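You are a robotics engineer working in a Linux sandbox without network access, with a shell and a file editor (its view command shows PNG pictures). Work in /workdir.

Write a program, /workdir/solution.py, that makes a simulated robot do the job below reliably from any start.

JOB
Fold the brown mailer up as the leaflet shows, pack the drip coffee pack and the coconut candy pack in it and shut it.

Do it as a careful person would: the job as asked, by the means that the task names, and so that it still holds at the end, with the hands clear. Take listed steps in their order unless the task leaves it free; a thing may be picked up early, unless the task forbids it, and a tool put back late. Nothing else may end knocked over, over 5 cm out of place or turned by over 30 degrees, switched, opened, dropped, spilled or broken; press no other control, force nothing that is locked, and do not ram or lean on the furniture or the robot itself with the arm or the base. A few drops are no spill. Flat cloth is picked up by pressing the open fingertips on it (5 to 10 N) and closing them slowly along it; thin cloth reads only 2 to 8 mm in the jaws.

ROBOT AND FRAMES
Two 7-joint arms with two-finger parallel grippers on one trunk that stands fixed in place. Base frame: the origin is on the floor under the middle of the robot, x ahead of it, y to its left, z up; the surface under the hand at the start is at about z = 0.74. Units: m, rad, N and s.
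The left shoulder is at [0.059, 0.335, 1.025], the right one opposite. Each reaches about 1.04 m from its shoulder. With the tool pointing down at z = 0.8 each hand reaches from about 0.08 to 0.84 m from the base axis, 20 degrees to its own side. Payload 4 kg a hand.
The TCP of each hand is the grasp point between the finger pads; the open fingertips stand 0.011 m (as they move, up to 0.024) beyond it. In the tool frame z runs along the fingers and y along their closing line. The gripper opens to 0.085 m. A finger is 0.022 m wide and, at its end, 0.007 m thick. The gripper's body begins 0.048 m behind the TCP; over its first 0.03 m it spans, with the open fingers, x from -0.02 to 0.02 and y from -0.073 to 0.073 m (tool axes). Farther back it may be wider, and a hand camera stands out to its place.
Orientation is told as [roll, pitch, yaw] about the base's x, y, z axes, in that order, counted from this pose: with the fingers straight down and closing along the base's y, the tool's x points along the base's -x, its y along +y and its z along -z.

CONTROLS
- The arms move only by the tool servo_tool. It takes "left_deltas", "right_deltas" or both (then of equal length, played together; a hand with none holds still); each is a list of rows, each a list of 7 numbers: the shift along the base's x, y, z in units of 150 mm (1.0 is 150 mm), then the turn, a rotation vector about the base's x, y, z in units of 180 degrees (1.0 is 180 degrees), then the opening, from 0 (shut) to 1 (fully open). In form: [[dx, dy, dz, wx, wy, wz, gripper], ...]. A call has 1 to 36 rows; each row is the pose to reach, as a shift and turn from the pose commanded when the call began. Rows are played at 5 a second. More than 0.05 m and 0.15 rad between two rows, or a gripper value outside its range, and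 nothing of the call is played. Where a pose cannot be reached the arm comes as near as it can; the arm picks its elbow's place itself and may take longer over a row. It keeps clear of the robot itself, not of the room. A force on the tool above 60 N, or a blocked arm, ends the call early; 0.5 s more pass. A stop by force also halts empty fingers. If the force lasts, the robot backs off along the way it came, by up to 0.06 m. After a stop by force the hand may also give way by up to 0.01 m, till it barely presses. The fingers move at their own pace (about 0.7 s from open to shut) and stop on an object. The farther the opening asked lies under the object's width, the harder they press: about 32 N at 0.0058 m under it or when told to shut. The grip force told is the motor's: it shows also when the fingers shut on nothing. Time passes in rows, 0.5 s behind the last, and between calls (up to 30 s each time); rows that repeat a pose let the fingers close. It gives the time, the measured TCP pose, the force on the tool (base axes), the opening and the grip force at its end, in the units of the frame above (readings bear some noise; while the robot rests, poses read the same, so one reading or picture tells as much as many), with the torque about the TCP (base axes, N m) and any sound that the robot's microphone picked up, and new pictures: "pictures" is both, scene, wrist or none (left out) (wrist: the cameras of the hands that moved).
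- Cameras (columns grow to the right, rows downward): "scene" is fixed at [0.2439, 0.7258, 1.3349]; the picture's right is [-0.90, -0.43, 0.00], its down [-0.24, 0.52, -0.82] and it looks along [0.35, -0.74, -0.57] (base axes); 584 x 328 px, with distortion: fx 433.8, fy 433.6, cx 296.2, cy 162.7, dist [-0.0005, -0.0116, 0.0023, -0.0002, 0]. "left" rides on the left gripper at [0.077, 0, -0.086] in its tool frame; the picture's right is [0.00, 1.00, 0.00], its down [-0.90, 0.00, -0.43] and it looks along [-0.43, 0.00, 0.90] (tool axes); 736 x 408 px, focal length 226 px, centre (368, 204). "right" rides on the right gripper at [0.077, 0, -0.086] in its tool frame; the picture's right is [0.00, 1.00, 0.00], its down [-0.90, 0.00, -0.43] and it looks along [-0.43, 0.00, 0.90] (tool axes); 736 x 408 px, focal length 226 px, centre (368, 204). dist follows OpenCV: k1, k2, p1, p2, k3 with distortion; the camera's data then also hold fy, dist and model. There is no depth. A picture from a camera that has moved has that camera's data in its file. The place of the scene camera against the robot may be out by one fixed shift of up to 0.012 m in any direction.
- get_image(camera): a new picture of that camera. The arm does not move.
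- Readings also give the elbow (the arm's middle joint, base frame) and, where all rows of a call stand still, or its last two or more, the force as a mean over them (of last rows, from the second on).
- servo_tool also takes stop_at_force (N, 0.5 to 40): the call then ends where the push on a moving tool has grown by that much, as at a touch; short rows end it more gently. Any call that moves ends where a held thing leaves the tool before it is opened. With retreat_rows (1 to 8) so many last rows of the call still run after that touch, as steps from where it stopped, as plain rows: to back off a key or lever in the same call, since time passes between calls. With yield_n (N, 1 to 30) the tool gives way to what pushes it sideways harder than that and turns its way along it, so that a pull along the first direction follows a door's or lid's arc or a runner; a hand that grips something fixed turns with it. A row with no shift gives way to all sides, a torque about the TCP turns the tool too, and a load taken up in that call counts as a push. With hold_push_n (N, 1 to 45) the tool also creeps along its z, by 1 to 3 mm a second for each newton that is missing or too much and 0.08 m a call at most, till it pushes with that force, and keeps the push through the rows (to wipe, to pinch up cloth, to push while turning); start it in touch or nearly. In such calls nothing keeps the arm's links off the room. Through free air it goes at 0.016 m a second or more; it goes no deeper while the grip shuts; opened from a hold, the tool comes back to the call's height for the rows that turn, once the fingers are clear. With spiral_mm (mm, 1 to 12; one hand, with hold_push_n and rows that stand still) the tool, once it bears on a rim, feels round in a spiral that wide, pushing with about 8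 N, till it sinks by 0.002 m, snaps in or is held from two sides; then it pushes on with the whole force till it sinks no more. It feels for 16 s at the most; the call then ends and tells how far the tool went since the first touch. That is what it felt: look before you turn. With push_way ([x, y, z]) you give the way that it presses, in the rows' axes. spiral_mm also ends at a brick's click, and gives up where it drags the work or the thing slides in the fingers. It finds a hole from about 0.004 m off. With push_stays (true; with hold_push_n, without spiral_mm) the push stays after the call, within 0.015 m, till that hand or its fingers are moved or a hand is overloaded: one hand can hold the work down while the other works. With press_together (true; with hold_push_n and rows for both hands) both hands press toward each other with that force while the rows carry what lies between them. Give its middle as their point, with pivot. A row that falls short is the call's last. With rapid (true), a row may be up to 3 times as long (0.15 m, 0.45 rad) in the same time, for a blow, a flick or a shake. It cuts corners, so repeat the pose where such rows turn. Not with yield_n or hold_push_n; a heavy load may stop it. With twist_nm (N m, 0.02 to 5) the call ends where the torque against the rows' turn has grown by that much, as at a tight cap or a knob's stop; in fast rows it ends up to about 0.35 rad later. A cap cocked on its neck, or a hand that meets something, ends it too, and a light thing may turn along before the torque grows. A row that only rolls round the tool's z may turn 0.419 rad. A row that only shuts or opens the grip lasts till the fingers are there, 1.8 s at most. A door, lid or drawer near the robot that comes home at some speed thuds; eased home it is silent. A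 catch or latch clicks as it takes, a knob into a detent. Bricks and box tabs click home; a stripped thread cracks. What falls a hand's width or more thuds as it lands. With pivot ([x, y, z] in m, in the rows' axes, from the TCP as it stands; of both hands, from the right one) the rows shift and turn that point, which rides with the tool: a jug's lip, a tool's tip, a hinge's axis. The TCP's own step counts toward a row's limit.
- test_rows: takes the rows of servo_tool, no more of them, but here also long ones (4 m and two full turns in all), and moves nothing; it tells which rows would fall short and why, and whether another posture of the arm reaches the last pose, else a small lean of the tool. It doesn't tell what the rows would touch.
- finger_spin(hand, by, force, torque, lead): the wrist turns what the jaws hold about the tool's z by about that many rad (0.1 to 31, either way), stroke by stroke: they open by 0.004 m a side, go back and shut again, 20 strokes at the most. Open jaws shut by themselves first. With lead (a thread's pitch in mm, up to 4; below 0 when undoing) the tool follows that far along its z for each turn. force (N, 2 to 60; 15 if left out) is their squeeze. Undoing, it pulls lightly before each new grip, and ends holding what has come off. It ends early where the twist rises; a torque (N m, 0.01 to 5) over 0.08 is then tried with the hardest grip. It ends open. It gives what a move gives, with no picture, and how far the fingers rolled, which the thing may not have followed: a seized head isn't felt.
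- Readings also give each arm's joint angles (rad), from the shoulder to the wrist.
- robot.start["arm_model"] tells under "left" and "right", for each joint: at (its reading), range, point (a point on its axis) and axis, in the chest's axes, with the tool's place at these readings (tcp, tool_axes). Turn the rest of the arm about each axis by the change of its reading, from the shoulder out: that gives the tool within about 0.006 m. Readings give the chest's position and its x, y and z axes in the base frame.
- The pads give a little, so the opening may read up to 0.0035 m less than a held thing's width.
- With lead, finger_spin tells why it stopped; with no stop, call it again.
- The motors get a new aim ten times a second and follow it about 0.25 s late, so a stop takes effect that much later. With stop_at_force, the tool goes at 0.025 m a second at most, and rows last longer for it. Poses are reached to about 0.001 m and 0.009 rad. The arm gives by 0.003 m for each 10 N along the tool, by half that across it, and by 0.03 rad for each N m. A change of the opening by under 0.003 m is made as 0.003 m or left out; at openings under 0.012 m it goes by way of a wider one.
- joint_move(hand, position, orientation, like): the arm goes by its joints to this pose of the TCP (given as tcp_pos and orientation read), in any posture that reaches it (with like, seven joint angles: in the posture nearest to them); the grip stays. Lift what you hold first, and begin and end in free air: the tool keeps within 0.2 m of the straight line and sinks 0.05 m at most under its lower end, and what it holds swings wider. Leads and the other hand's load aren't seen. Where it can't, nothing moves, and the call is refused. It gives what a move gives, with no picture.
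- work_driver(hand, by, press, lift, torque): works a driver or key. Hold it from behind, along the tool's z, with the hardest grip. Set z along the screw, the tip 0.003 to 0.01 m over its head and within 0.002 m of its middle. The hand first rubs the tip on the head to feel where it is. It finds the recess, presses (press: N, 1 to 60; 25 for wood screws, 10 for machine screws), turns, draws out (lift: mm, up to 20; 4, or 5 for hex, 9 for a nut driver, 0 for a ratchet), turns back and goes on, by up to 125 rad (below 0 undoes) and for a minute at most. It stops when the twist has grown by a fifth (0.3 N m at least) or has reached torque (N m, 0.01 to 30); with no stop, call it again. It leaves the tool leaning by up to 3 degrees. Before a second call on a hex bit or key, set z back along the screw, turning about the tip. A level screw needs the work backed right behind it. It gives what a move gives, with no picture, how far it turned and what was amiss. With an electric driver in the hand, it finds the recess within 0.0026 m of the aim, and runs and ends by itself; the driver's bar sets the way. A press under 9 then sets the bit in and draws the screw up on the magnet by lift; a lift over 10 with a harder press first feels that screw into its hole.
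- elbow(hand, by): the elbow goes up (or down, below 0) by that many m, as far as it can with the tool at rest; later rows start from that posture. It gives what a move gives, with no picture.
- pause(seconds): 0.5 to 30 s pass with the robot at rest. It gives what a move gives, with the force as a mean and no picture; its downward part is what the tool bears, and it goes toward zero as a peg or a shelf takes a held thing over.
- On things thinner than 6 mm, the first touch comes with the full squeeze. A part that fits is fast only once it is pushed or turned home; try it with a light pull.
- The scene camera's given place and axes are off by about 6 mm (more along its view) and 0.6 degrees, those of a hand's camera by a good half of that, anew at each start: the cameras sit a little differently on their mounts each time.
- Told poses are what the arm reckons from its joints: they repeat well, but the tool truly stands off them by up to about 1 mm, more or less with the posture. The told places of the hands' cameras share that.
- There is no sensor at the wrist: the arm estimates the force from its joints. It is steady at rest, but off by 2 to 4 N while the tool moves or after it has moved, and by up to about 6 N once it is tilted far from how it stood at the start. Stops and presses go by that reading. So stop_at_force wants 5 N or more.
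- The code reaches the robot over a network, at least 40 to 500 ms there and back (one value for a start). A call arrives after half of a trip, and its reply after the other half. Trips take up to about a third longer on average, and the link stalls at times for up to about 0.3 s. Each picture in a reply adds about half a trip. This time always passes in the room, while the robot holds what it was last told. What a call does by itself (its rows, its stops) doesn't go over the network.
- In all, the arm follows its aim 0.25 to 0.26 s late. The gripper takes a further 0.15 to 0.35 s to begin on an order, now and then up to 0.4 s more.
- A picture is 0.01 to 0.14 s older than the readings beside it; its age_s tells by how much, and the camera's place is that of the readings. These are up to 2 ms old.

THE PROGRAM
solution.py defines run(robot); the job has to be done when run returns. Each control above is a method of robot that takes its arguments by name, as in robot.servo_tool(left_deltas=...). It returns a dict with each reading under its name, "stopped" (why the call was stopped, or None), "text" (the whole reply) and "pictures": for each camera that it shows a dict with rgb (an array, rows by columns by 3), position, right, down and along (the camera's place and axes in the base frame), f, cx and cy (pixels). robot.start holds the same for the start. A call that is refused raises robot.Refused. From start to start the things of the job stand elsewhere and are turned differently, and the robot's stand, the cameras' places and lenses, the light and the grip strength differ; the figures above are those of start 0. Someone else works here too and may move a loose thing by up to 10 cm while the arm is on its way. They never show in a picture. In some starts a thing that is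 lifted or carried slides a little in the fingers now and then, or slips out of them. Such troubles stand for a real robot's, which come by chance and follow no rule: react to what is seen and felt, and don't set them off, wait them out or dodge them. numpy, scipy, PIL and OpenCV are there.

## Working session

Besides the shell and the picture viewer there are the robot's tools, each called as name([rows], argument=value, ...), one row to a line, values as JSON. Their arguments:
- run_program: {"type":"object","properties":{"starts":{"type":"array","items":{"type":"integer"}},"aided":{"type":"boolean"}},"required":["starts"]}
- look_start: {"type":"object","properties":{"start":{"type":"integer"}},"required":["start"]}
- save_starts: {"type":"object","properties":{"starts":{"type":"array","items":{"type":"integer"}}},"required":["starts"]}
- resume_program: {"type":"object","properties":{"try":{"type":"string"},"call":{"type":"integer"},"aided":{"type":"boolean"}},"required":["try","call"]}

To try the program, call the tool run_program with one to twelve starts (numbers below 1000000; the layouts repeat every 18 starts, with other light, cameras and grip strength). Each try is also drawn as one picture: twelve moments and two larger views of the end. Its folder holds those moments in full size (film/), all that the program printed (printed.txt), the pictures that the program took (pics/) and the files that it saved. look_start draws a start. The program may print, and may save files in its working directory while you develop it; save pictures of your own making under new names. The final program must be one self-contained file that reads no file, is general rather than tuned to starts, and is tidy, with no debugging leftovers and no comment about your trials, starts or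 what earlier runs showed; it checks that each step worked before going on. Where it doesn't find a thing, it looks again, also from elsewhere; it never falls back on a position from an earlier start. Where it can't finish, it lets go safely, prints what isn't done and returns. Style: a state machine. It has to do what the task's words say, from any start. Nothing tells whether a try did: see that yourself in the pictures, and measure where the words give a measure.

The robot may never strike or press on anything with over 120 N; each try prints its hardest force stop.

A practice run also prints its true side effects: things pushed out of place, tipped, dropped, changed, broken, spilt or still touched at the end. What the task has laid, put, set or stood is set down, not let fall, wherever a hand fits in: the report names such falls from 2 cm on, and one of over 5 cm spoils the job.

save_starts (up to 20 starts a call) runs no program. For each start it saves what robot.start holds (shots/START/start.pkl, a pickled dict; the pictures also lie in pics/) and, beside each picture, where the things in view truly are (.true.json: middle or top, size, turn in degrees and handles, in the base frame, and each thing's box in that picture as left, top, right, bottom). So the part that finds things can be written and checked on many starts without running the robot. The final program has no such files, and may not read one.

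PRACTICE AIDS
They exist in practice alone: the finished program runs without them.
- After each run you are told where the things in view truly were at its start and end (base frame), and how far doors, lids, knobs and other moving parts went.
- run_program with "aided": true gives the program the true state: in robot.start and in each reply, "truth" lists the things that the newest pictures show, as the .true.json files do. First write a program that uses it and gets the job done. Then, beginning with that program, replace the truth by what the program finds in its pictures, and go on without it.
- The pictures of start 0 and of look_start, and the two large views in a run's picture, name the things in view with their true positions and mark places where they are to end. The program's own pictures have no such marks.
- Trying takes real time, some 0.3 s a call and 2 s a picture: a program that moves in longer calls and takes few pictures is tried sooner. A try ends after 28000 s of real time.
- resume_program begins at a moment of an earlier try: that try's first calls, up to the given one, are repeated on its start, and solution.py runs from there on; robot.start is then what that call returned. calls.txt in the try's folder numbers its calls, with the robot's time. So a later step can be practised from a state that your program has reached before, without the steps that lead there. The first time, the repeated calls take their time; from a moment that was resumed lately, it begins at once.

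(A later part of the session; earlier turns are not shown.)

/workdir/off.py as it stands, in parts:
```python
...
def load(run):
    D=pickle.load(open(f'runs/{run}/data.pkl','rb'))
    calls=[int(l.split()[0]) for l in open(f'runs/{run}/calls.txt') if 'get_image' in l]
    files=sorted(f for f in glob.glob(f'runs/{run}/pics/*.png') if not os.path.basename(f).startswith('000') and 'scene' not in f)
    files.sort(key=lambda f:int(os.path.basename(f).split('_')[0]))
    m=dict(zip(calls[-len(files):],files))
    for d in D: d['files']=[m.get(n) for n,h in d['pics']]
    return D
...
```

run_program(starts=[100,101,102,103,104,105,106,107,108,109])

```text
start 100: the program ran to its end; ended at 913 s after 348 calls; force stops 0; side effects: none; picture: runs/070_start100/film.png
truly, at the start (base frame, m): brown mailer middle [0.522, 0.025, 0.741], turned -92.0 degrees; drip coffee pack middle [0.713, 0.328, 0.749], turned 73.0 degrees; brown mailer inside top [0.526, 0.025, 0.743], turned -92.0 degrees; coconut candy pack middle [0.628, -0.245, 0.749], turned -101.0 degrees; brown mailer right inner wall middle [0.514, -0.174, 0.741], turned to 0.0 degrees (shut 90.0, open 0.0); brown mailer right wall top middle [0.515, -0.14, 0.741], turned to 0.0 degrees (shut 90.0, open 0.0); brown mailer right outer wall middle [0.517, -0.105, 0.741], turned to 0.0 degrees (shut 90.0, open 0.0); brown mailer right front ear middle [0.426, -0.093, 0.741], turned to -0.0 degrees (shut 90.0, open 0.0); brown mailer right back ear middle [0.609, -0.101, 0.741], turned to 0.0 degrees (shut 90.0, open 0.0); brown mailer right lid wing middle [0.703, -0.093, 0.741], turned to 0.0 degrees (shut 90.0, open 0.0); brown mailer front wall middle [0.43, 0.029, 0.741],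 turned to 0.0 degrees (shut 90.0, open 0.0); brown mailer back wall middle [0.615, 0.021, 0.741], turned to -0.0 degrees (shut 90.0, open 0.0); brown mailer lid middle [0.707, 0.017, 0.741], turned to -0.0 degrees (shut 90.0, open 0.0)
truly, at the end (base frame, m): brown mailer left wall top middle [0.505, -0.094, 0.805], turned to 80.8 degrees (shut 90.0, open 0.0); brown mailer right wall top middle [0.505, 0.096, 0.805], turned to 82.3 degrees (shut 90.0, open 0.0); brown mailer left outer wall middle [0.505, -0.098, 0.773], turned to 89.6 degrees (shut 90.0, open 0.0); brown mailer right outer wall middle [0.505, 0.099, 0.773], turned to 89.6 degrees (shut 90.0, open 0.0); brown mailer left lid wing middle [0.504, -0.082, 0.779], turned to 101.7 degrees (shut 90.0, open 0.0); brown mailer left inner wall middle [0.505, -0.091, 0.775], turned to 98.4 degrees (shut 90.0, open 0.0); brown mailer right inner wall middle [0.505, 0.092, 0.774], turned to 97.0 degrees (shut 90.0, open 0.0); brown mailer lid middle [0.504, 0.001, 0.802], turned to 91.4 degrees (shut 90.0, open 0.0); brown mailer front wall middle [0.566, 0.001, 0.773], turned to 89.6 degrees (shut 90.0, open 0.0); brown mailer back wall middle [0.444, 0.001, 0.773], turned to 90.9 degrees (shut 90.0, open 0.0)
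truly, parts that move: brown mailer right inner wall turns from 90 (shut) to 0 (open) degrees: 0 at the start, 0 to 110.7 on the way, 97 at the end; brown mailer right wall top turns from 90 (shut) to 0 (open) degrees: 0 at the start, 0 to 99.1 on the way, 82.3 at the end; brown mailer right outer wall turns from 90 (shut) to 0 (open) degrees: 0 at the start, 0 to 90.4 on the way, 89.6 at the end; brown mailer right front ear turns from 90 (shut) to 0 (open) degrees: -0 at the start, -51.1 to 149.6 on the way, 89.5 at the end; brown mailer right back ear turns from 90 (shut) to 0 (open) degrees: 0 at the start, -53.9 to 148.2 on the way, 89.6 at the end; brown mailer right lid wing turns from 90 (shut) to 0 (open) degrees: 0 at the start, 0 to 172 on the way, 101.8 at the end; brown mailer front wall turns from 90 (shut) to 0 (open) degrees: 0 at the start, 0 to 152.7 on the way, 89.6 at the end; brown mailer back wall turns from 90 (shut) to 0 (open) degrees: -0 at the start, -0 to 153.5 on the way, 90.9 at the end
The mailer is folded, packed and shut.

start 101: the program ran to its end; ended at 1075 s after 374 calls; force stops 0; side effects: none; picture: runs/070_start101/film.png
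truly, at the start (base frame, m): brown mailer middle [0.631, -0.049, 0.741], turned 29.0 degrees; drip coffee pack middle [0.672, 0.296, 0.749], turned -8.0 degrees; brown mailer inside top [0.629, -0.045, 0.743], turned 29.0 degrees; coconut candy pack middle [0.665, -0.368, 0.749], turned 74.0 degrees; brown mailer lid middle [0.541, 0.113, 0.741], turned to -0.0 degrees (shut 90.0, open 0.0); brown mailer tuck flap middle [0.499, 0.189, 0.741], turned to -0.0 degrees (shut 90.0, open 0.0); brown mailer left lid wing middle [0.444, 0.06, 0.741], turned to 0.0 degrees (shut 90.0, open 0.0); brown mailer back wall middle [0.586, 0.033, 0.741], turned to -0.0 degrees (shut 90.0, open 0.0); brown mailer right lid wing middle [0.637, 0.167, 0.741], turned to 0.0 degrees (shut 90.0, open 0.0); brown mailer left back ear middle [0.479, -0.028, 0.741], turned to 0.0 degrees (shut 90.0, open 0.0); brown mailer right back ear middle [0.693, 0.091, 0.741], turned to 0.0 degrees (shut 90.0, open 0.0); brown mailer left front ear middle [0.568, -0.188, 0.741], turned to -0.0 degrees (shut 90.0, open 0.0); brown mailer left wall top middle [0.486, -0.129, 0.741], turned to 0.0 degrees (shut 90.0, open 0.0); brown mailer left inner wall middle [0.456, -0.145, 0.741], turned to 0.0 degrees (shut 90.0, open 0.0); brown mailer left outer wall middle [0.517, -0.112, 0.741], turned to 0.0 degrees (shut 90.0, open 0.0); brown mailer front wall middle [0.676, -0.13, 0.741], turned to 0.0 degrees (shut 90.0, open 0.0)
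truly, at the end (base frame, m): brown mailer left wall top middle [0.518, -0.098, 0.805], turned to 80.9 degrees (shut 90.0, open 0.0); brown mailer right wall top middle [0.516, 0.093, 0.805], turned to 88.3 degrees (shut 90.0, open 0.0); brown mailer right outer wall middle [0.516, 0.096, 0.773], turned to 89.6 degrees (shut 90.0, open 0.0); brown mailer left outer wall middle [0.518, -0.101, 0.773], turned to 89.6 degrees (shut 90.0, open 0.0); brown mailer right lid wing middle [0.516, 0.08, 0.779], turned to 102.0 degrees (shut 90.0, open 0.0); brown mailer left lid wing middle [0.517, -0.084, 0.779], turned to 102.9 degrees (shut 90.0, open 0.0); brown mailer left inner wall middle [0.517, -0.094, 0.775], turned to 98.3 degrees (shut 90.0, open 0.0); brown mailer right inner wall middle [0.516, 0.089, 0.774], turned to 91.1 degrees (shut 90.0, open 0.0); brown mailer lid middle [0.516, -0.003, 0.802], turned to 91.0 degrees (shut 90.0, open 0.0); brown mailer back wall middle [0.456, -0.003, 0.773], turned to 91.2 degrees (shut 90.0, open 0.0); brown mailer front wall middle [0.579, -0.002, 0.773], turned to 89.2 degrees (shut 90.0, open 0.0)
truly, parts that move: brown mailer lid turns from 90 (shut) to 0 (open) degrees: -0 at the start, -28.1 to 91 on the way, 91 at the end; brown mailer tuck flap turns from 90 (shut) to 0 (open) degrees: -0 at the start, -0.8 to 120.2 on the way, 88.6 at the end; brown mailer left lid wing turns from 90 (shut) to 0 (open) degrees: 0 at the start, 0 to 172 on the way, 102.9 at the end; brown mailer back wall turns from 90 (shut) to 0 (open) degrees: -0 at the start, -0 to 153.6 on the way, 91.2 at the end; brown mailer right lid wing turns from 90 (shut) to 0 (open) degrees: 0 at the start, 0 to 172 on the way, 102 at the end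; brown mailer left back ear turns from 90 (shut) to 0 (open) degrees: 0 at the start, -54.5 to 150 on the way, 89.6 at the end; brown mailer right back ear turns from 90 (shut) to 0 (open) degrees: 0 at the start, -54.5 to 150.5 on the way, 89.6 at the end; brown mailer left front ear turns from 90 (shut) to 0 (open) degrees: -0 at the start, -49.1 to 151.6 on the way, 89.5 at the end
making room: the left hand met something on its way
The mailer is folded, packed and shut.

start 102: the program ran to its end; ended at 965 s after 384 calls; force stops 0; side effects: none; picture: runs/070_start102/film.png
truly, at the start (base frame, m): brown mailer middle [0.697, -0.18, 0.741], turned 106.0 degrees; drip coffee pack middle [0.795, 0.213, 0.749], turned 154.0 degrees; brown mailer inside top [0.693, -0.181, 0.743], turned 106.0 degrees; coconut candy pack middle [0.817, -0.419, 0.749], turned -170.0 degrees; brown mailer left lid wing middle [0.548, -0.337, 0.741], turned to 0.0 degrees (shut 90.0, open 0.0); brown mailer left back ear middle [0.642, -0.323, 0.741], turned to 0.0 degrees (shut 90.0, open 0.0); brown mailer tuck flap middle [0.435, -0.254, 0.741], turned to -0.0 degrees (shut 90.0, open 0.0); brown mailer lid middle [0.519, -0.23, 0.741], turned to -0.0 degrees (shut 90.0, open 0.0); brown mailer back wall middle [0.607, -0.205, 0.741], turned to -0.0 degrees (shut 90.0, open 0.0); brown mailer left outer wall middle [0.732, -0.305, 0.741], turned to 0.0 degrees (shut 90.0, open 0.0); brown mailer left wall top middle [0.741, -0.338, 0.741], turned to 0.0 degrees (shut 90.0, open 0.0); brown mailer left inner wall middle [0.751, -0.371, 0.741], turned to 0.0 degrees (shut 90.0, open 0.0); brown mailer right lid wing middle [0.488, -0.124, 0.741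], turned to 0.0 degrees (shut 90.0, open 0.0); brown mailer right back ear middle [0.575, -0.087, 0.741], turned to 0.0 degrees (shut 90.0, open 0.0); brown mailer left front ear middle [0.818, -0.273, 0.741], turned to -0.0 degrees (shut 90.0, open 0.0)
truly, at the end (base frame, m): brown mailer left wall top middle [0.517, -0.096, 0.805], turned to 81.0 degrees (shut 90.0, open 0.0); brown mailer right wall top middle [0.514, 0.094, 0.805], turned to 81.1 degrees (shut 90.0, open 0.0); brown mailer left outer wall middle [0.517, -0.099, 0.773], turned to 89.6 degrees (shut 90.0, open 0.0); brown mailer left lid wing middle [0.516, -0.083, 0.779], turned to 101.7 degrees (shut 90.0, open 0.0); brown mailer right outer wall middle [0.514, 0.098, 0.773], turned to 89.6 degrees (shut 90.0, open 0.0); brown mailer left inner wall middle [0.517, -0.092, 0.775], turned to 98.3 degrees (shut 90.0, open 0.0); brown mailer right lid wing middle [0.514, 0.081, 0.779], turned to 102.1 degrees (shut 90.0, open 0.0); brown mailer right inner wall middle [0.514, 0.091, 0.775], turned to 98.2 degrees (shut 90.0, open 0.0); brown mailer lid middle [0.515, -0.001, 0.802], turned to 91.1 degrees (shut 90.0, open 0.0); brown mailer back wall middle [0.454, -0.002, 0.773], turned to 91.2 degrees (shut 90.0, open 0.0); brown mailer front wall middle [0.577, 0.0, 0.773], turned to 89.2 degrees (shut 90.0, open 0.0)
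truly, parts that move: brown mailer left lid wing turns from 90 (shut) to 0 (open) degrees: 0 at the start, 0 to 172 on the way, 101.7 at the end; brown mailer left back ear turns from 90 (shut) to 0 (open) degrees: 0 at the start, -52.3 to 149.4 on the way, 89.6 at the end; brown mailer tuck flap turns from 90 (shut) to 0 (open) degrees: -0 at the start, -0.8 to 120.1 on the way, 88.5 at the end; brown mailer lid turns from 90 (shut) to 0 (open) degrees: -0 at the start, -26.9 to 91.1 on the way, 91.1 at the end; brown mailer back wall turns from 90 (shut) to 0 (open) degrees: -0 at the start, -0 to 153 on the way, 91.2 at the end; brown mailer left outer wall turns from 90 (shut) to 0 (open) degrees: 0 at the start, 0 to 90.4 on the way, 89.6 at the end; brown mailer left wall top turns from 90 (shut) to 0 (open) degrees: 0 at the start, 0 to 98.6 on the way, 81 at the end; brown mailer left inner wall turns from 90 (shut) to 0 (open) degrees: 0 at the start, 0 to 109.9 on the way, 98.3 at the end
packing: the coconut candy pack slipped out of the fingers
The mailer is folded, packed and shut.

start 103: the program ran to its end; ended at 894 s after 322 calls; force stops 0; side effects: none; picture: runs/070_start103/film.png
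truly, at the start (base frame, m): brown mailer middle [0.533, -0.015, 0.741], turned 41.0 degrees; drip coffee pack middle [0.603, 0.354, 0.749], turned -23.0 degrees; brown mailer inside top [0.53, -0.012, 0.743], turned 41.0 degrees; coconut candy pack middle [0.682, -0.268, 0.749], turned -83.0 degrees; brown mailer right lid wing middle [0.494, 0.198, 0.741], turned to 0.0 degrees (shut 90.0, open 0.0); brown mailer right back ear middle [0.565, 0.135, 0.741], turned to 0.0 degrees (shut 90.0, open 0.0); brown mailer lid middle [0.412, 0.124, 0.741], turned to -0.0 degrees (shut 90.0, open 0.0); brown mailer back wall middle [0.472, 0.055, 0.741], turned to -0.0 degrees (shut 90.0, open 0.0); brown mailer tuck flap middle [0.354, 0.19, 0.741], turned to -0.0 degrees (shut 90.0, open 0.0); brown mailer right outer wall middle [0.631, 0.071, 0.741], turned to 0.0 degrees (shut 90.0, open 0.0); brown mailer right wall top middle [0.657, 0.094, 0.741], turned to 0.0 degrees (shut 90.0, open 0.0); brown mailer right inner wall middle [0.683, 0.116, 0.741], turned to 0.0 degrees (shut 90.0, open 0.0); brown mailer left wall top middle [0.409, -0.123, 0.741], turned to 0.0 degrees (shut 90.0, open 0.0); brown mailer left inner wall middle [0.383, -0.146, 0.741], turned to 0.0 degrees (shut 90.0, open 0.0); brown mailer left outer wall middle [0.435, -0.1, 0.741], turned to 0.0 degrees (shut 90.0, open 0.0); brown mailer left front ear middle [0.501, -0.164, 0.741], turned to -0.0 degrees (shut 90.0, open 0.0)
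truly, at the end (base frame, m): brown mailer left wall top middle [0.513, -0.096, 0.805], turned to 80.7 degrees (shut 90.0, open 0.0); brown mailer right wall top middle [0.507, 0.094, 0.804], turned to 94.5 degrees (shut 90.0, open 0.0); brown mailer left outer wall middle [0.513, -0.099, 0.773], turned to 89.6 degrees (shut 90.0, open 0.0); brown mailer right outer wall middle [0.507, 0.098, 0.773], turned to 89.6 degrees (shut 90.0, open 0.0); brown mailer left lid wing middle [0.512, -0.083, 0.779], turned to 102.1 degrees (shut 90.0, open 0.0); brown mailer right lid wing middle [0.507, 0.081, 0.779], turned to 103.0 degrees (shut 90.0, open 0.0); brown mailer left inner wall middle [0.513, -0.092, 0.775], turned to 98.6 degrees (shut 90.0, open 0.0); brown mailer right inner wall middle [0.507, 0.09, 0.773], turned to 84.8 degrees (shut 90.0, open 0.0); brown mailer lid middle [0.51, -0.001, 0.802], turned to 91.2 degrees (shut 90.0, open 0.0); brown mailer front wall middle [0.572, 0.001, 0.773], turned to 89.4 degrees (shut 90.0, open 0.0); brown mailer back wall middle [0.449, -0.003, 0.773], turned to 91.0 degrees (shut 90.0, open 0.0)
truly, parts that move: brown mailer right lid wing turns from 90 (shut) to 0 (open) degrees: 0 at the start, 0 to 172 on the way, 103 at the end; brown mailer right back ear turns from 90 (shut) to 0 (open) degrees: 0 at the start, -59.4 to 151.5 on the way, 89.6 at the end; brown mailer lid turns from 90 (shut) to 0 (open) degrees: -0 at the start, -29.2 to 91.3 on the way, 91.2 at the end; brown mailer back wall turns from 90 (shut) to 0 (open) degrees: -0 at the start, -0 to 155.1 on the way, 91 at the end; brown mailer tuck flap turns from 90 (shut) to 0 (open) degrees: -0 at the start, -1.1 to 120.1 on the way, 88.4 at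 the end; brown mailer right outer wall turns from 90 (shut) to 0 (open) degrees: 0 at the start, 0 to 90.4 on the way, 89.6 at the end; brown mailer right wall top turns from 90 (shut) to 0 (open) degrees: 0 at the start, 0 to 99.6 on the way, 94.5 at the end; brown mailer right inner wall turns from 90 (shut) to 0 (open) degrees: 0 at the start, 0 to 109.9 on the way, 84.8 at the end
The mailer is folded, packed and shut.

start 104: the program ran to its end; ended at 927 s after 347 calls; force stops 0; side effects: none; picture: runs/070_start104/film.png
truly, at the start (base frame, m): brown mailer middle [0.57, 0.0, 0.741], turned -5.0 degrees; drip coffee pack middle [0.733, 0.417, 0.749], turned 97.0 degrees; brown mailer inside top [0.571, 0.004, 0.743], turned -5.0 degrees; coconut candy pack middle [0.597, -0.249, 0.749], turned -33.0 degrees; brown mailer front wall middle [0.562, -0.093, 0.741], turned to 0.0 degrees (shut 90.0, open 0.0); brown mailer left front ear middle [0.44, -0.08, 0.741], turned to -0.0 degrees (shut 90.0, open 0.0); brown mailer right front ear middle [0.684, -0.103, 0.741], turned to -0.0 degrees (shut 90.0, open 0.0); brown mailer left outer wall middle [0.441, 0.012, 0.741], turned to -0.0 degrees (shut 90.0, open 0.0); brown mailer left lid wing middle [0.477, 0.195, 0.741], turned to 0.0 degrees (shut 90.0, open 0.0); brown mailer left wall top middle [0.406, 0.015, 0.741], turned to 0.0 degrees (shut 90.0, open 0.0); brown mailer lid middle [0.587, 0.183, 0.741], turned to -0.0 degrees (shut 90.0, open 0.0); brown mailer left inner wall middle [0.372, 0.018, 0.741], turned to 0.0 degrees (shut 90.0, open 0.0); brown mailer tuck flap middle [0.595, 0.271, 0.741], turned to -0.0 degrees (shut 90.0, open 0.0); brown mailer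 right outer wall middle [0.7, -0.012, 0.741], turned to 0.0 degrees (shut 90.0, open 0.0); brown mailer left back ear middle [0.457, 0.102, 0.741], turned to 0.0 degrees (shut 90.0, open 0.0); brown mailer back wall middle [0.579, 0.093, 0.741], turned to -0.0 degrees (shut 90.0, open 0.0)
truly, at the end (base frame, m): brown mailer left wall top middle [0.524, -0.095, 0.805], turned to 80.7 degrees (shut 90.0, open 0.0); brown mailer right wall top middle [0.516, 0.095, 0.804], turned to 94.7 degrees (shut 90.0, open 0.0); brown mailer right outer wall middle [0.516, 0.098, 0.773], turned to 89.6 degrees (shut 90.0, open 0.0); brown mailer right lid wing middle [0.516, 0.082, 0.779], turned to 101.6 degrees (shut 90.0, open 0.0); brown mailer left outer wall middle [0.524, -0.099, 0.773], turned to 89.6 degrees (shut 90.0, open 0.0); brown mailer left lid wing middle [0.523, -0.082, 0.779], turned to 101.5 degrees (shut 90.0, open 0.0); brown mailer left inner wall middle [0.524, -0.091, 0.775], turned to 98.6 degrees (shut 90.0, open 0.0); brown mailer right inner wall middle [0.516, 0.091, 0.773], turned to 84.6 degrees (shut 90.0, open 0.0); brown mailer lid middle [0.519, 0.0, 0.802], turned to 91.2 degrees (shut 90.0, open 0.0); brown mailer front wall middle [0.582, 0.002, 0.773], turned to 89.4 degrees (shut 90.0, open 0.0); brown mailer back wall middle [0.459, -0.003, 0.773], turned to 91.0 degrees (shut 90.0, open 0.0)
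truly, parts that move: brown mailer front wall turns from 90 (shut) to 0 (open) degrees: 0 at the start, 0 to 151.7 on the way, 89.4 at the end; brown mailer left front ear turns from 90 (shut) to 0 (open) degrees: -0 at the start, -47.5 to 148.5 on the way, 89.5 at the end; brown mailer right front ear turns from 90 (shut) to 0 (open) degrees: -0 at the start, -47.5 to 150.3 on the way, 89.5 at the end; brown mailer left outer wall turns from 90 (shut) to 0 (open) degrees: -0 at the start, -0 to 90.4 on the way, 89.6 at the end; brown mailer left lid wing turns from 90 (shut) to 0 (open) degrees: 0 at the start, 0 to 172 on the way, 101.5 at the end; brown mailer left wall top turns from 90 (shut) to 0 (open) degrees: 0 at the start, 0 to 98.3 on the way, 80.7 at the end; brown mailer lid turns from 90 (shut) to 0 (open) degrees: -0 at the start, -30.5 to 91.2 on the way, 91.2 at the end; brown mailer left inner wall turns from 90 (shut) to 0 (open) degrees: 0 at the start, 0 to 108.8 on the way, 98.6 at the end
The mailer is folded, packed and shut.

start 105: the program ran to its end; ended at 937 s after 356 calls; force stops 0; side effects: none; picture: runs/070_start105/film.png
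truly, at the start (base frame, m): brown mailer middle [0.493, 0.207, 0.741], turned -96.0 degrees; drip coffee pack middle [0.727, 0.431, 0.749], turned 71.0 degrees; brown mailer inside top [0.497, 0.206, 0.743], turned -96.0 degrees; coconut candy pack middle [0.709, -0.177, 0.749], turned 64.0 degrees; brown mailer left inner wall middle [0.516, 0.405, 0.741], turned to 0.0 degrees (shut 90.0, open 0.0); brown mailer left wall top middle [0.512, 0.37, 0.741], turned to 0.0 degrees (shut 90.0, open 0.0); brown mailer left outer wall middle [0.508, 0.336, 0.741], turned to 0.0 degrees (shut 90.0, open 0.0); brown mailer left back ear middle [0.598, 0.318, 0.741], turned to 0.0 degrees (shut 90.0, open 0.0); brown mailer right inner wall middle [0.471, 0.009, 0.741], turned to 0.0 degrees (shut 90.0, open 0.0); brown mailer left front ear middle [0.416, 0.339, 0.741], turned to -0.0 degrees (shut 90.0, open 0.0); brown mailer left lid wing middle [0.69, 0.296, 0.741], turned to 0.0 degrees (shut 90.0, open 0.0); brown mailer right front ear middle [0.388, 0.095, 0.741], turned to -0.0 degrees (shut 90.0, open 0.0); brown mailer right wall top middle [0.475, 0.043, 0.741], turned to 0.0 degrees (shut 90.0, open 0.0); brown mailer right outer wall middle [0.479, 0.077, 0.741], turned to 0.0 degrees (shut 90.0, open 0.0); brown mailer right back ear middle [0.571, 0.075, 0.741], turned to 0.0 degrees (shut 90.0, open 0.0); brown mailer back wall middle [0.586, 0.196, 0.741], turned to -0.0 degrees (shut 90.0, open 0.0)
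truly, at the end (base frame, m): brown mailer right wall top middle [0.505, 0.096, 0.805], turned to 80.9 degrees (shut 90.0, open 0.0); brown mailer left wall top middle [0.502, -0.095, 0.805], turned to 80.9 degrees (shut 90.0, open 0.0); brown mailer right outer wall middle [0.505, 0.099, 0.773], turned to 89.6 degrees (shut 90.0, open 0.0); brown mailer left outer wall middle [0.502, -0.098, 0.773], turned to 89.6 degrees (shut 90.0, open 0.0); brown mailer right lid wing middle [0.505, 0.083, 0.779], turned to 101.7 degrees (shut 90.0, open 0.0); brown mailer left lid wing middle [0.502, -0.082, 0.779], turned to 101.6 degrees (shut 90.0, open 0.0); brown mailer right inner wall middle [0.505, 0.092, 0.775], turned to 98.4 degrees (shut 90.0, open 0.0); brown mailer left inner wall middle [0.502, -0.091, 0.775], turned to 98.4 degrees (shut 90.0, open 0.0); brown mailer lid middle [0.503, 0.001, 0.802], turned to 91.4 degrees (shut 90.0, open 0.0); brown mailer back wall middle [0.443, 0.001, 0.773], turned to 90.8 degrees (shut 90.0, open 0.0); brown mailer front wall middle [0.566, 0.0, 0.773], turned to 89.6 degrees (shut 90.0, open 0.0)
truly, parts that move: brown mailer left inner wall turns from 90 (shut) to 0 (open) degrees: 0 at the start, 0 to 109.7 on the way, 98.4 at the end; brown mailer left wall top turns from 90 (shut) to 0 (open) degrees: 0 at the start, 0 to 99.1 on the way, 80.9 at the end; brown mailer left outer wall turns from 90 (shut) to 0 (open) degrees: 0 at the start, 0 to 90.4 on the way, 89.6 at the end; brown mailer left back ear turns from 90 (shut) to 0 (open) degrees: 0 at the start, -54.3 to 149.3 on the way, 89.6 at the end; brown mailer right inner wall turns from 90 (shut) to 0 (open) degrees: 0 at the start, 0 to 110.4 on the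 way, 98.4 at the end; brown mailer left front ear turns from 90 (shut) to 0 (open) degrees: -0 at the start, -46.9 to 150.7 on the way, 89.5 at the end; brown mailer left lid wing turns from 90 (shut) to 0 (open) degrees: 0 at the start, 0 to 172 on the way, 101.6 at the end; brown mailer right front ear turns from 90 (shut) to 0 (open) degrees: -0 at the start, -46.9 to 150.3 on the way, 89.5 at the end
packing: the drip coffee pack isn't between the fingers
The mailer is folded, packed and shut.

start 106: the program ran to its end; ended at 936 s after 334 calls; force stops 0; side effects: none; picture: runs/070_start106/film.png
truly, at the start (base frame, m): brown mailer middle [0.575, -0.009, 0.741], turned 70.0 degrees; drip coffee pack middle [0.733, 0.358, 0.749], turned -51.0 degrees; brown mailer inside top [0.571, -0.008, 0.743], turned 70.0 degrees; coconut candy pack middle [0.686, -0.232, 0.749], turned 130.0 degrees; brown mailer right back ear middle [0.531, 0.137, 0.741], turned to 0.0 degrees (shut 90.0, open 0.0); brown mailer right lid wing middle [0.438, 0.158, 0.741], turned to 0.0 degrees (shut 90.0, open 0.0); brown mailer left inner wall middle [0.508, -0.197, 0.741], turned to 0.0 degrees (shut 90.0, open 0.0); brown mailer left wall top middle [0.519, -0.164, 0.741], turned to 0.0 degrees (shut 90.0, open 0.0); brown mailer left outer wall middle [0.531, -0.132, 0.741], turned to 0.0 degrees (shut 90.0, open 0.0); brown mailer right wall top middle [0.631, 0.146, 0.741], turned to 0.0 degrees (shut 90.0, open 0.0); brown mailer right outer wall middle [0.619, 0.113, 0.741], turned to 0.0 degrees (shut 90.0, open 0.0); brown mailer right inner wall middle [0.643, 0.178, 0.741], turned to 0.0 degrees (shut 90.0, open 0.0); brown mailer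 left back ear middle [0.447, -0.093, 0.741], turned to 0.0 degrees (shut 90.0, open 0.0); brown mailer left front ear middle [0.62, -0.156, 0.741], turned to -0.0 degrees (shut 90.0, open 0.0); brown mailer back wall middle [0.488, 0.022, 0.741], turned to -0.0 degrees (shut 90.0, open 0.0); brown mailer lid middle [0.402, 0.053, 0.741], turned to -0.0 degrees (shut 90.0, open 0.0)
truly, at the end (base frame, m): brown mailer left wall top middle [0.504, -0.095, 0.805], turned to 80.8 degrees (shut 90.0, open 0.0); brown mailer right wall top middle [0.503, 0.095, 0.805], turned to 80.8 degrees (shut 90.0, open 0.0); brown mailer left outer wall middle [0.504, -0.099, 0.773], turned to 89.6 degrees (shut 90.0, open 0.0); brown mailer left lid wing middle [0.503, -0.082, 0.779], turned to 102.0 degrees (shut 90.0, open 0.0); brown mailer right outer wall middle [0.503, 0.098, 0.773], turned to 89.6 degrees (shut 90.0, open 0.0); brown mailer left inner wall middle [0.504, -0.091, 0.775], turned to 98.5 degrees (shut 90.0, open 0.0); brown mailer right inner wall middle [0.503, 0.091, 0.775], turned to 98.4 degrees (shut 90.0, open 0.0); brown mailer lid middle [0.503, 0.0, 0.802], turned to 91.0 degrees (shut 90.0, open 0.0); brown mailer back wall middle [0.443, 0.0, 0.773], turned to 91.2 degrees (shut 90.0, open 0.0); brown mailer front wall middle [0.565, 0.0, 0.773], turned to 89.2 degrees (shut 90.0, open 0.0)
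truly, parts that move: brown mailer right back ear turns from 90 (shut) to 0 (open) degrees: 0 at the start, -55.7 to 150.5 on the way, 89.6 at the end; brown mailer right lid wing turns from 90 (shut) to 0 (open) degrees: 0 at the start, 0 to 172 on the way, 102 at the end; brown mailer left inner wall turns from 90 (shut) to 0 (open) degrees: 0 at the start, 0 to 109.2 on the way, 98.5 at the end; brown mailer left wall top turns from 90 (shut) to 0 (open) degrees: 0 at the start, 0 to 98.9 on the way, 80.8 at the end; brown mailer left outer wall turns from 90 (shut) to 0 (open) degrees: 0 at the start, 0 to 90.4 on the way, 89.6 at the end; brown mailer right wall top turns from 90 (shut) to 0 (open) degrees: 0 at the start, 0 to 99.5 on the way, 80.8 at the end; brown mailer right outer wall turns from 90 (shut) to 0 (open) degrees: 0 at the start, 0 to 90.4 on the way, 89.6 at the end; brown mailer right inner wall turns from 90 (shut) to 0 (open) degrees: 0 at the start, 0 to 109.3 on the way, 98.4 at the end
The mailer is folded, packed and shut.

start 107: the program ran to its end; ended at 1017 s after 395 calls; force stops 0; side effects: none; picture: runs/070_start107/film.png
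truly, at the start (base frame, m): brown mailer middle [0.519, -0.091, 0.741], turned -114.0 degrees; drip coffee pack middle [0.442, 0.278, 0.749], turned -170.0 degrees; brown mailer inside top [0.523, -0.093, 0.743], turned -114.0 degrees; coconut candy pack middle [0.82, -0.344, 0.749], turned -166.0 degrees; brown mailer right lid wing middle [0.644, -0.267, 0.741], turned to 0.0 degrees (shut 90.0, open 0.0); brown mailer left inner wall middle [0.599, 0.091, 0.741], turned to 0.0 degrees (shut 90.0, open 0.0); brown mailer left front ear middle [0.484, 0.058, 0.741], turned to -0.0 degrees (shut 90.0, open 0.0); brown mailer right back ear middle [0.554, -0.24, 0.741], turned to 0.0 degrees (shut 90.0, open 0.0); brown mailer left wall top middle [0.585, 0.06, 0.741], turned to 0.0 degrees (shut 90.0, open 0.0); brown mailer left outer wall middle [0.571, 0.028, 0.741], turned to 0.0 degrees (shut 90.0, open 0.0); brown mailer right inner wall middle [0.439, -0.274, 0.741], turned to 0.0 degrees (shut 90.0, open 0.0); brown mailer right wall top middle [0.453, -0.242, 0.741], turned to 0.0 degrees (shut 90.0, open 0.0); brown mailer right outer wall middle [0.467, -0.21, 0.741], turned to 0.0 degrees (shut 90.0, open 0.0); brown mailer left back ear middle [0.652, -0.016, 0.741], turned to 0.0 degrees (shut 90.0, open 0.0); brown mailer front wall middle [0.434, -0.054, 0.741], turned to 0.0 degrees (shut 90.0, open 0.0); brown mailer lid middle [0.688, -0.166, 0.741], turned to -0.0 degrees (shut 90.0, open 0.0)
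truly, at the end (base frame, m): brown mailer left wall top middle [0.508, -0.095, 0.805], turned to 81.0 degrees (shut 90.0, open 0.0); brown mailer right wall top middle [0.508, 0.095, 0.805], turned to 81.0 degrees (shut 90.0, open 0.0); brown mailer left outer wall middle [0.508, -0.099, 0.773], turned to 89.6 degrees (shut 90.0, open 0.0); brown mailer left lid wing middle [0.508, -0.082, 0.779], turned to 102.0 degrees (shut 90.0, open 0.0); brown mailer left inner wall middle [0.508, -0.091, 0.775], turned to 98.3 degrees (shut 90.0, open 0.0); brown mailer right outer wall middle [0.508, 0.098, 0.773], turned to 89.6 degrees (shut 90.0, open 0.0); brown mailer right lid wing middle [0.508, 0.082, 0.779], turned to 101.9 degrees (shut 90.0, open 0.0); brown mailer right inner wall middle [0.508, 0.091, 0.775], turned to 98.2 degrees (shut 90.0, open 0.0); brown mailer lid middle [0.508, 0.0, 0.802], turned to 91.0 degrees (shut 90.0, open 0.0); brown mailer front wall middle [0.57, 0.0, 0.773], turned to 89.2 degrees (shut 90.0, open 0.0); brown mailer back wall middle [0.447, 0.0, 0.773], turned to 91.2 degrees (shut 90.0, open 0.0)
truly, parts that move: brown mailer right lid wing turns from 90 (shut) to 0 (open) degrees: 0 at the start, 0 to 172 on the way, 101.9 at the end; brown mailer left inner wall turns from 90 (shut) to 0 (open) degrees: 0 at the start, 0 to 109.2 on the way, 98.3 at the end; brown mailer left front ear turns from 90 (shut) to 0 (open) degrees: -0 at the start, -51.6 to 152.4 on the way, 89.5 at the end; brown mailer right back ear turns from 90 (shut) to 0 (open) degrees: 0 at the start, -44.8 to 147.8 on the way, 89.6 at the end; brown mailer left wall top turns from 90 (shut) to 0 (open) degrees: 0 at the start, 0 to 98.7 on the way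, 81 at the end; brown mailer left outer wall turns from 90 (shut) to 0 (open) degrees: 0 at the start, 0 to 90.4 on the way, 89.6 at the end; brown mailer right inner wall turns from 90 (shut) to 0 (open) degrees: 0 at the start, 0 to 107.3 on the way, 98.2 at the end; brown mailer right wall top turns from 90 (shut) to 0 (open) degrees: 0 at the start, -0.2 to 98.4 on the way, 81 at the end
making room: the drip coffee pack slipped out of the fingers
The mailer is folded, packed and shut.

start 108: the program ran to its end; ended at 887 s after 336 calls; force stops 0; side effects: none; picture: runs/070_start108/film.png
truly, at the start (base frame, m): brown mailer middle [0.491, 0.015, 0.741], turned -90.0 degrees; drip coffee pack middle [0.686, 0.346, 0.749], turned -47.0 degrees; brown mailer inside top [0.495, 0.015, 0.743], turned -90.0 degrees; coconut candy pack middle [0.645, -0.21, 0.749], turned 109.0 degrees; brown mailer right inner wall middle [0.491, -0.184, 0.741], turned to 0.0 degrees (shut 90.0, open 0.0); brown mailer right wall top middle [0.491, -0.15, 0.741], turned to 0.0 degrees (shut 90.0, open 0.0); brown mailer right outer wall middle [0.491, -0.115, 0.741], turned to 0.0 degrees (shut 90.0, open 0.0); brown mailer right back ear middle [0.583, -0.107, 0.741], turned to 0.0 degrees (shut 90.0, open 0.0); brown mailer right front ear middle [0.399, -0.108, 0.741], turned to -0.0 degrees (shut 90.0, open 0.0); brown mailer right lid wing middle [0.676, -0.095, 0.741], turned to 0.0 degrees (shut 90.0, open 0.0); brown mailer back wall middle [0.584, 0.015, 0.741], turned to -0.0 degrees (shut 90.0, open 0.0); brown mailer front wall middle [0.398, 0.015, 0.741], turned to 0.0 degrees (shut 90.0, open 0.0); brown mailer lid middle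 [0.675, 0.015, 0.741], turned to -0.0 degrees (shut 90.0, open 0.0); brown mailer tuck flap middle [0.763, 0.016, 0.741], turned to -0.0 degrees (shut 90.0, open 0.0); brown mailer left back ear middle [0.582, 0.138, 0.741], turned to 0.0 degrees (shut 90.0, open 0.0); brown mailer left outer wall middle [0.49, 0.145, 0.741], turned to 0.0 degrees (shut 90.0, open 0.0)
truly, at the end (base frame, m): brown mailer left wall top middle [0.509, -0.096, 0.805], turned to 80.6 degrees (shut 90.0, open 0.0); brown mailer right wall top middle [0.51, 0.094, 0.805], turned to 80.9 degrees (shut 90.0, open 0.0); brown mailer left outer wall middle [0.509, -0.1, 0.773], turned to 89.6 degrees (shut 90.0, open 0.0); brown mailer right outer wall middle [0.51, 0.097, 0.773], turned to 89.6 degrees (shut 90.0, open 0.0); brown mailer left lid wing middle [0.508, -0.083, 0.779], turned to 101.8 degrees (shut 90.0, open 0.0); brown mailer right lid wing middle [0.509, 0.081, 0.779], turned to 101.8 degrees (shut 90.0, open 0.0); brown mailer left inner wall middle [0.509, -0.093, 0.775], turned to 98.6 degrees (shut 90.0, open 0.0); brown mailer right inner wall middle [0.51, 0.09, 0.775], turned to 98.3 degrees (shut 90.0, open 0.0); brown mailer lid middle [0.508, -0.001, 0.802], turned to 91.5 degrees (shut 90.0, open 0.0); brown mailer front wall middle [0.571, -0.001, 0.773], turned to 89.7 degrees (shut 90.0, open 0.0); brown mailer back wall middle [0.448, -0.001, 0.773], turned to 90.7 degrees (shut 90.0, open 0.0)
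truly, parts that move: brown mailer right inner wall turns from 90 (shut) to 0 (open) degrees: 0 at the start, 0 to 110.3 on the way, 98.3 at the end; brown mailer right wall top turns from 90 (shut) to 0 (open) degrees: 0 at the start, 0 to 98.5 on the way, 80.9 at the end; brown mailer right outer wall turns from 90 (shut) to 0 (open) degrees: 0 at the start, 0 to 90.4 on the way, 89.6 at the end; brown mailer right back ear turns from 90 (shut) to 0 (open) degrees: 0 at the start, -43.7 to 147.6 on the way, 89.6 at the end; brown mailer right front ear turns from 90 (shut) to 0 (open) degrees: -0 at the start, -57.3 to 150.9 on the way, 89.6 at the end; brown mailer right lid wing turns from 90 (shut) to 0 (open) degrees: 0 at the start, 0 to 172 on the way, 101.8 at the end; brown mailer back wall turns from 90 (shut) to 0 (open) degrees: -0 at the start, -0 to 150.6 on the way, 90.7 at the end; brown mailer front wall turns from 90 (shut) to 0 (open) degrees: 0 at the start, 0 to 154.5 on the way, 89.7 at the end
The mailer is folded, packed and shut.

start 109: the program ran to its end; ended at 868 s after 335 calls; force stops 0; side effects: none; picture: runs/070_start109/film.png
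truly, at the start (base frame, m): brown mailer middle [0.516, 0.038, 0.741], turned -83.0 degrees; drip coffee pack middle [0.702, 0.345, 0.749], turned -43.0 degrees; brown mailer inside top [0.52, 0.039, 0.743], turned -83.0 degrees; coconut candy pack middle [0.653, -0.215, 0.749], turned -97.0 degrees; brown mailer left inner wall middle [0.492, 0.236, 0.741], turned to 0.0 degrees (shut 90.0, open 0.0); brown mailer left wall top middle [0.496, 0.202, 0.741], turned to 0.0 degrees (shut 90.0, open 0.0); brown mailer left outer wall middle [0.5, 0.167, 0.741], turned to 0.0 degrees (shut 90.0, open 0.0); brown mailer left front ear middle [0.41, 0.149, 0.741], turned to -0.0 degrees (shut 90.0, open 0.0); brown mailer left back ear middle [0.592, 0.171, 0.741], turned to 0.0 degrees (shut 90.0, open 0.0); brown mailer right front ear middle [0.44, -0.094, 0.741], turned to -0.0 degrees (shut 90.0, open 0.0); brown mailer right wall top middle [0.536, -0.125, 0.741], turned to 0.0 degrees (shut 90.0, open 0.0); brown mailer right inner wall middle [0.54, -0.16, 0.741], turned to 0.0 degrees (shut 90.0, open 0.0); brown mailer right outer wall middle [0.532, -0.091, 0.741], turned to 0.0 degrees (shut 90.0, open 0.0); brown mailer left lid wing middle [0.687, 0.17, 0.741], turned to 0.0 degrees (shut 90.0, open 0.0); brown mailer front wall middle [0.424, 0.027, 0.741], turned to 0.0 degrees (shut 90.0, open 0.0); brown mailer back wall middle [0.609, 0.05, 0.741], turned to -0.0 degrees (shut 90.0, open 0.0)
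truly, at the end (base frame, m): brown mailer right wall top middle [0.504, 0.097, 0.805], turned to 88.5 degrees (shut 90.0, open 0.0); brown mailer left wall top middle [0.504, -0.093, 0.805], turned to 80.7 degrees (shut 90.0, open 0.0); brown mailer right outer wall middle [0.504, 0.1, 0.773], turned to 89.6 degrees (shut 90.0, open 0.0); brown mailer right lid wing middle [0.503, 0.084, 0.779], turned to 101.8 degrees (shut 90.0, open 0.0); brown mailer left outer wall middle [0.504, -0.097, 0.773], turned to 89.6 degrees (shut 90.0, open 0.0); brown mailer right inner wall middle [0.504, 0.093, 0.774], turned to 90.8 degrees (shut 90.0, open 0.0); brown mailer left lid wing middle [0.504, -0.08, 0.779], turned to 101.7 degrees (shut 90.0, open 0.0); brown mailer left inner wall middle [0.504, -0.089, 0.775], turned to 98.5 degrees (shut 90.0, open 0.0); brown mailer lid middle [0.503, 0.002, 0.802], turned to 91.0 degrees (shut 90.0, open 0.0); brown mailer back wall middle [0.443, 0.002, 0.773], turned to 91.2 degrees (shut 90.0, open 0.0); brown mailer front wall middle [0.566, 0.002, 0.773], turned to 89.2 degrees (shut 90.0, open 0.0)
truly, parts that move: brown mailer left inner wall turns from 90 (shut) to 0 (open) degrees: 0 at the start, 0 to 109.5 on the way, 98.5 at the end; brown mailer left wall top turns from 90 (shut) to 0 (open) degrees: 0 at the start, 0 to 98.7 on the way, 80.7 at the end; brown mailer left outer wall turns from 90 (shut) to 0 (open) degrees: 0 at the start, 0 to 90.4 on the way, 89.6 at the end; brown mailer left front ear turns from 90 (shut) to 0 (open) degrees: -0 at the start, -51.7 to 150.8 on the way, 89.5 at the end; brown mailer left back ear turns from 90 (shut) to 0 (open) degrees: 0 at the start, -56.3 to 151 on the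 way, 89.6 at the end; brown mailer right front ear turns from 90 (shut) to 0 (open) degrees: -0 at the start, -51.7 to 150.9 on the way, 89.5 at the end; brown mailer right wall top turns from 90 (shut) to 0 (open) degrees: 0 at the start, 0 to 98.5 on the way, 88.5 at the end; brown mailer right inner wall turns from 90 (shut) to 0 (open) degrees: 0 at the start, 0 to 109.9 on the way, 90.8 at the end
The mailer is folded, packed and shut.
```

```bash
cd /workdir; python3 - <<'E'
import glob,json,cv2,numpy as np,os
rows=[]
for d in sorted(glob.glob('runs/070_start*')):
    pics=[]
    for f in sorted(glob.glob(d+'/pics/*.json')):
        if 'scene' in f or 'true' in f: continue
        j=json.load(open(f)); p=np.array(j['position']); pics.append((f[:-5]+'.png',p,j))
    # pictures taken from right over the open box
    inside=[x for x in pics if abs(x[1][2]-0.98)<0.006 and abs(abs(x[1][1])-0.077)<0.015 and 0.49<x[1][0]<0.57]
    def crop(x,centre,half):
        im=cv2.imread(x[0]); j=x[2]; A=np.array([j[k] for k in('right','down','along')]); l=A@(centre-x[1]); u,v=j['f']*l[:2]/l[2]+(j['cx'],j['cy'])
        return cv2.resize(cv2.getRectSubPix(im,(2*half,2*half),(float(u),float(v))),(150,150),interpolation=cv2.INTER_AREA)
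    c=np.array([0.508,0,0.77])
    t=[crop(inside[-3],c,110),crop(inside[-1],c,110),crop(pics[-2],c,65),crop(pics[-1],c,65)]
    cv2.putText(t[0],d[-3:],(2,14),0,0.5,(255,255,255),1)
    rows.append(np.hstack(t))
cv2.imwrite('v/m.png',np.hstack([np.vstack(rows[:5]),np.vstack(rows[5:])]))
E
```

```text
(no output)
```

View /workdir/v/m.png

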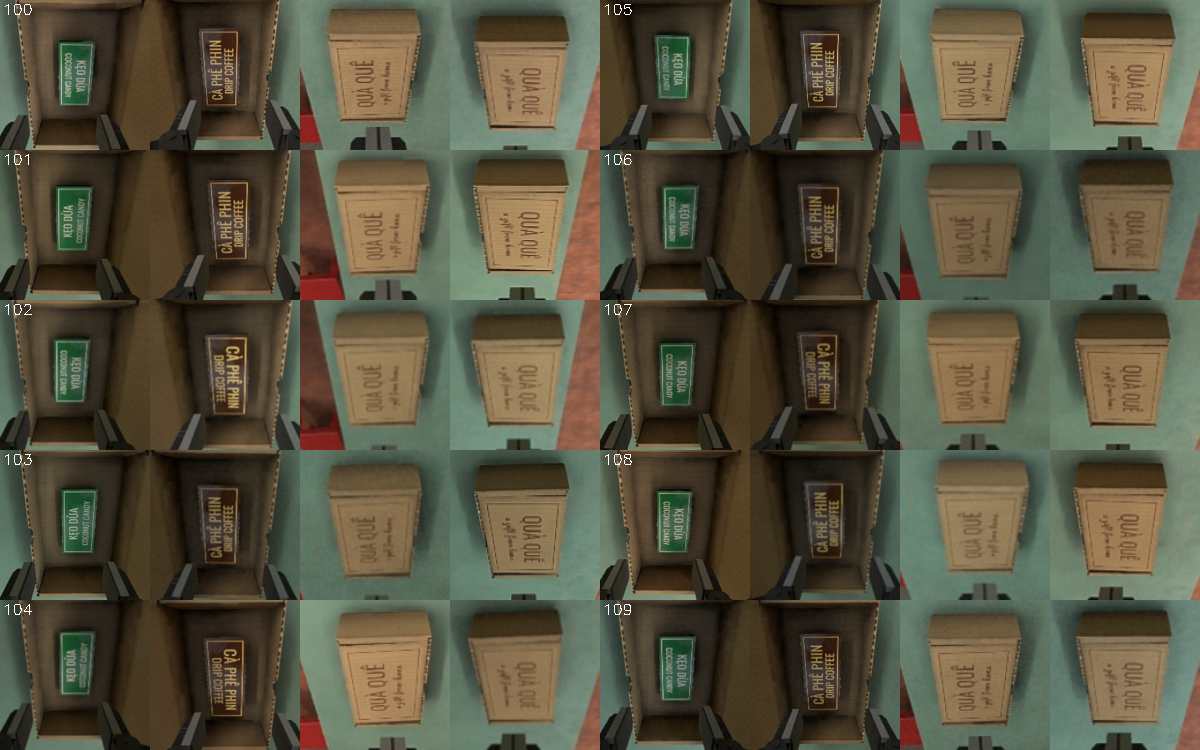

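```bash
cd /workdir; cmp solution.py final_a.py && echo same
```

```text
same
```

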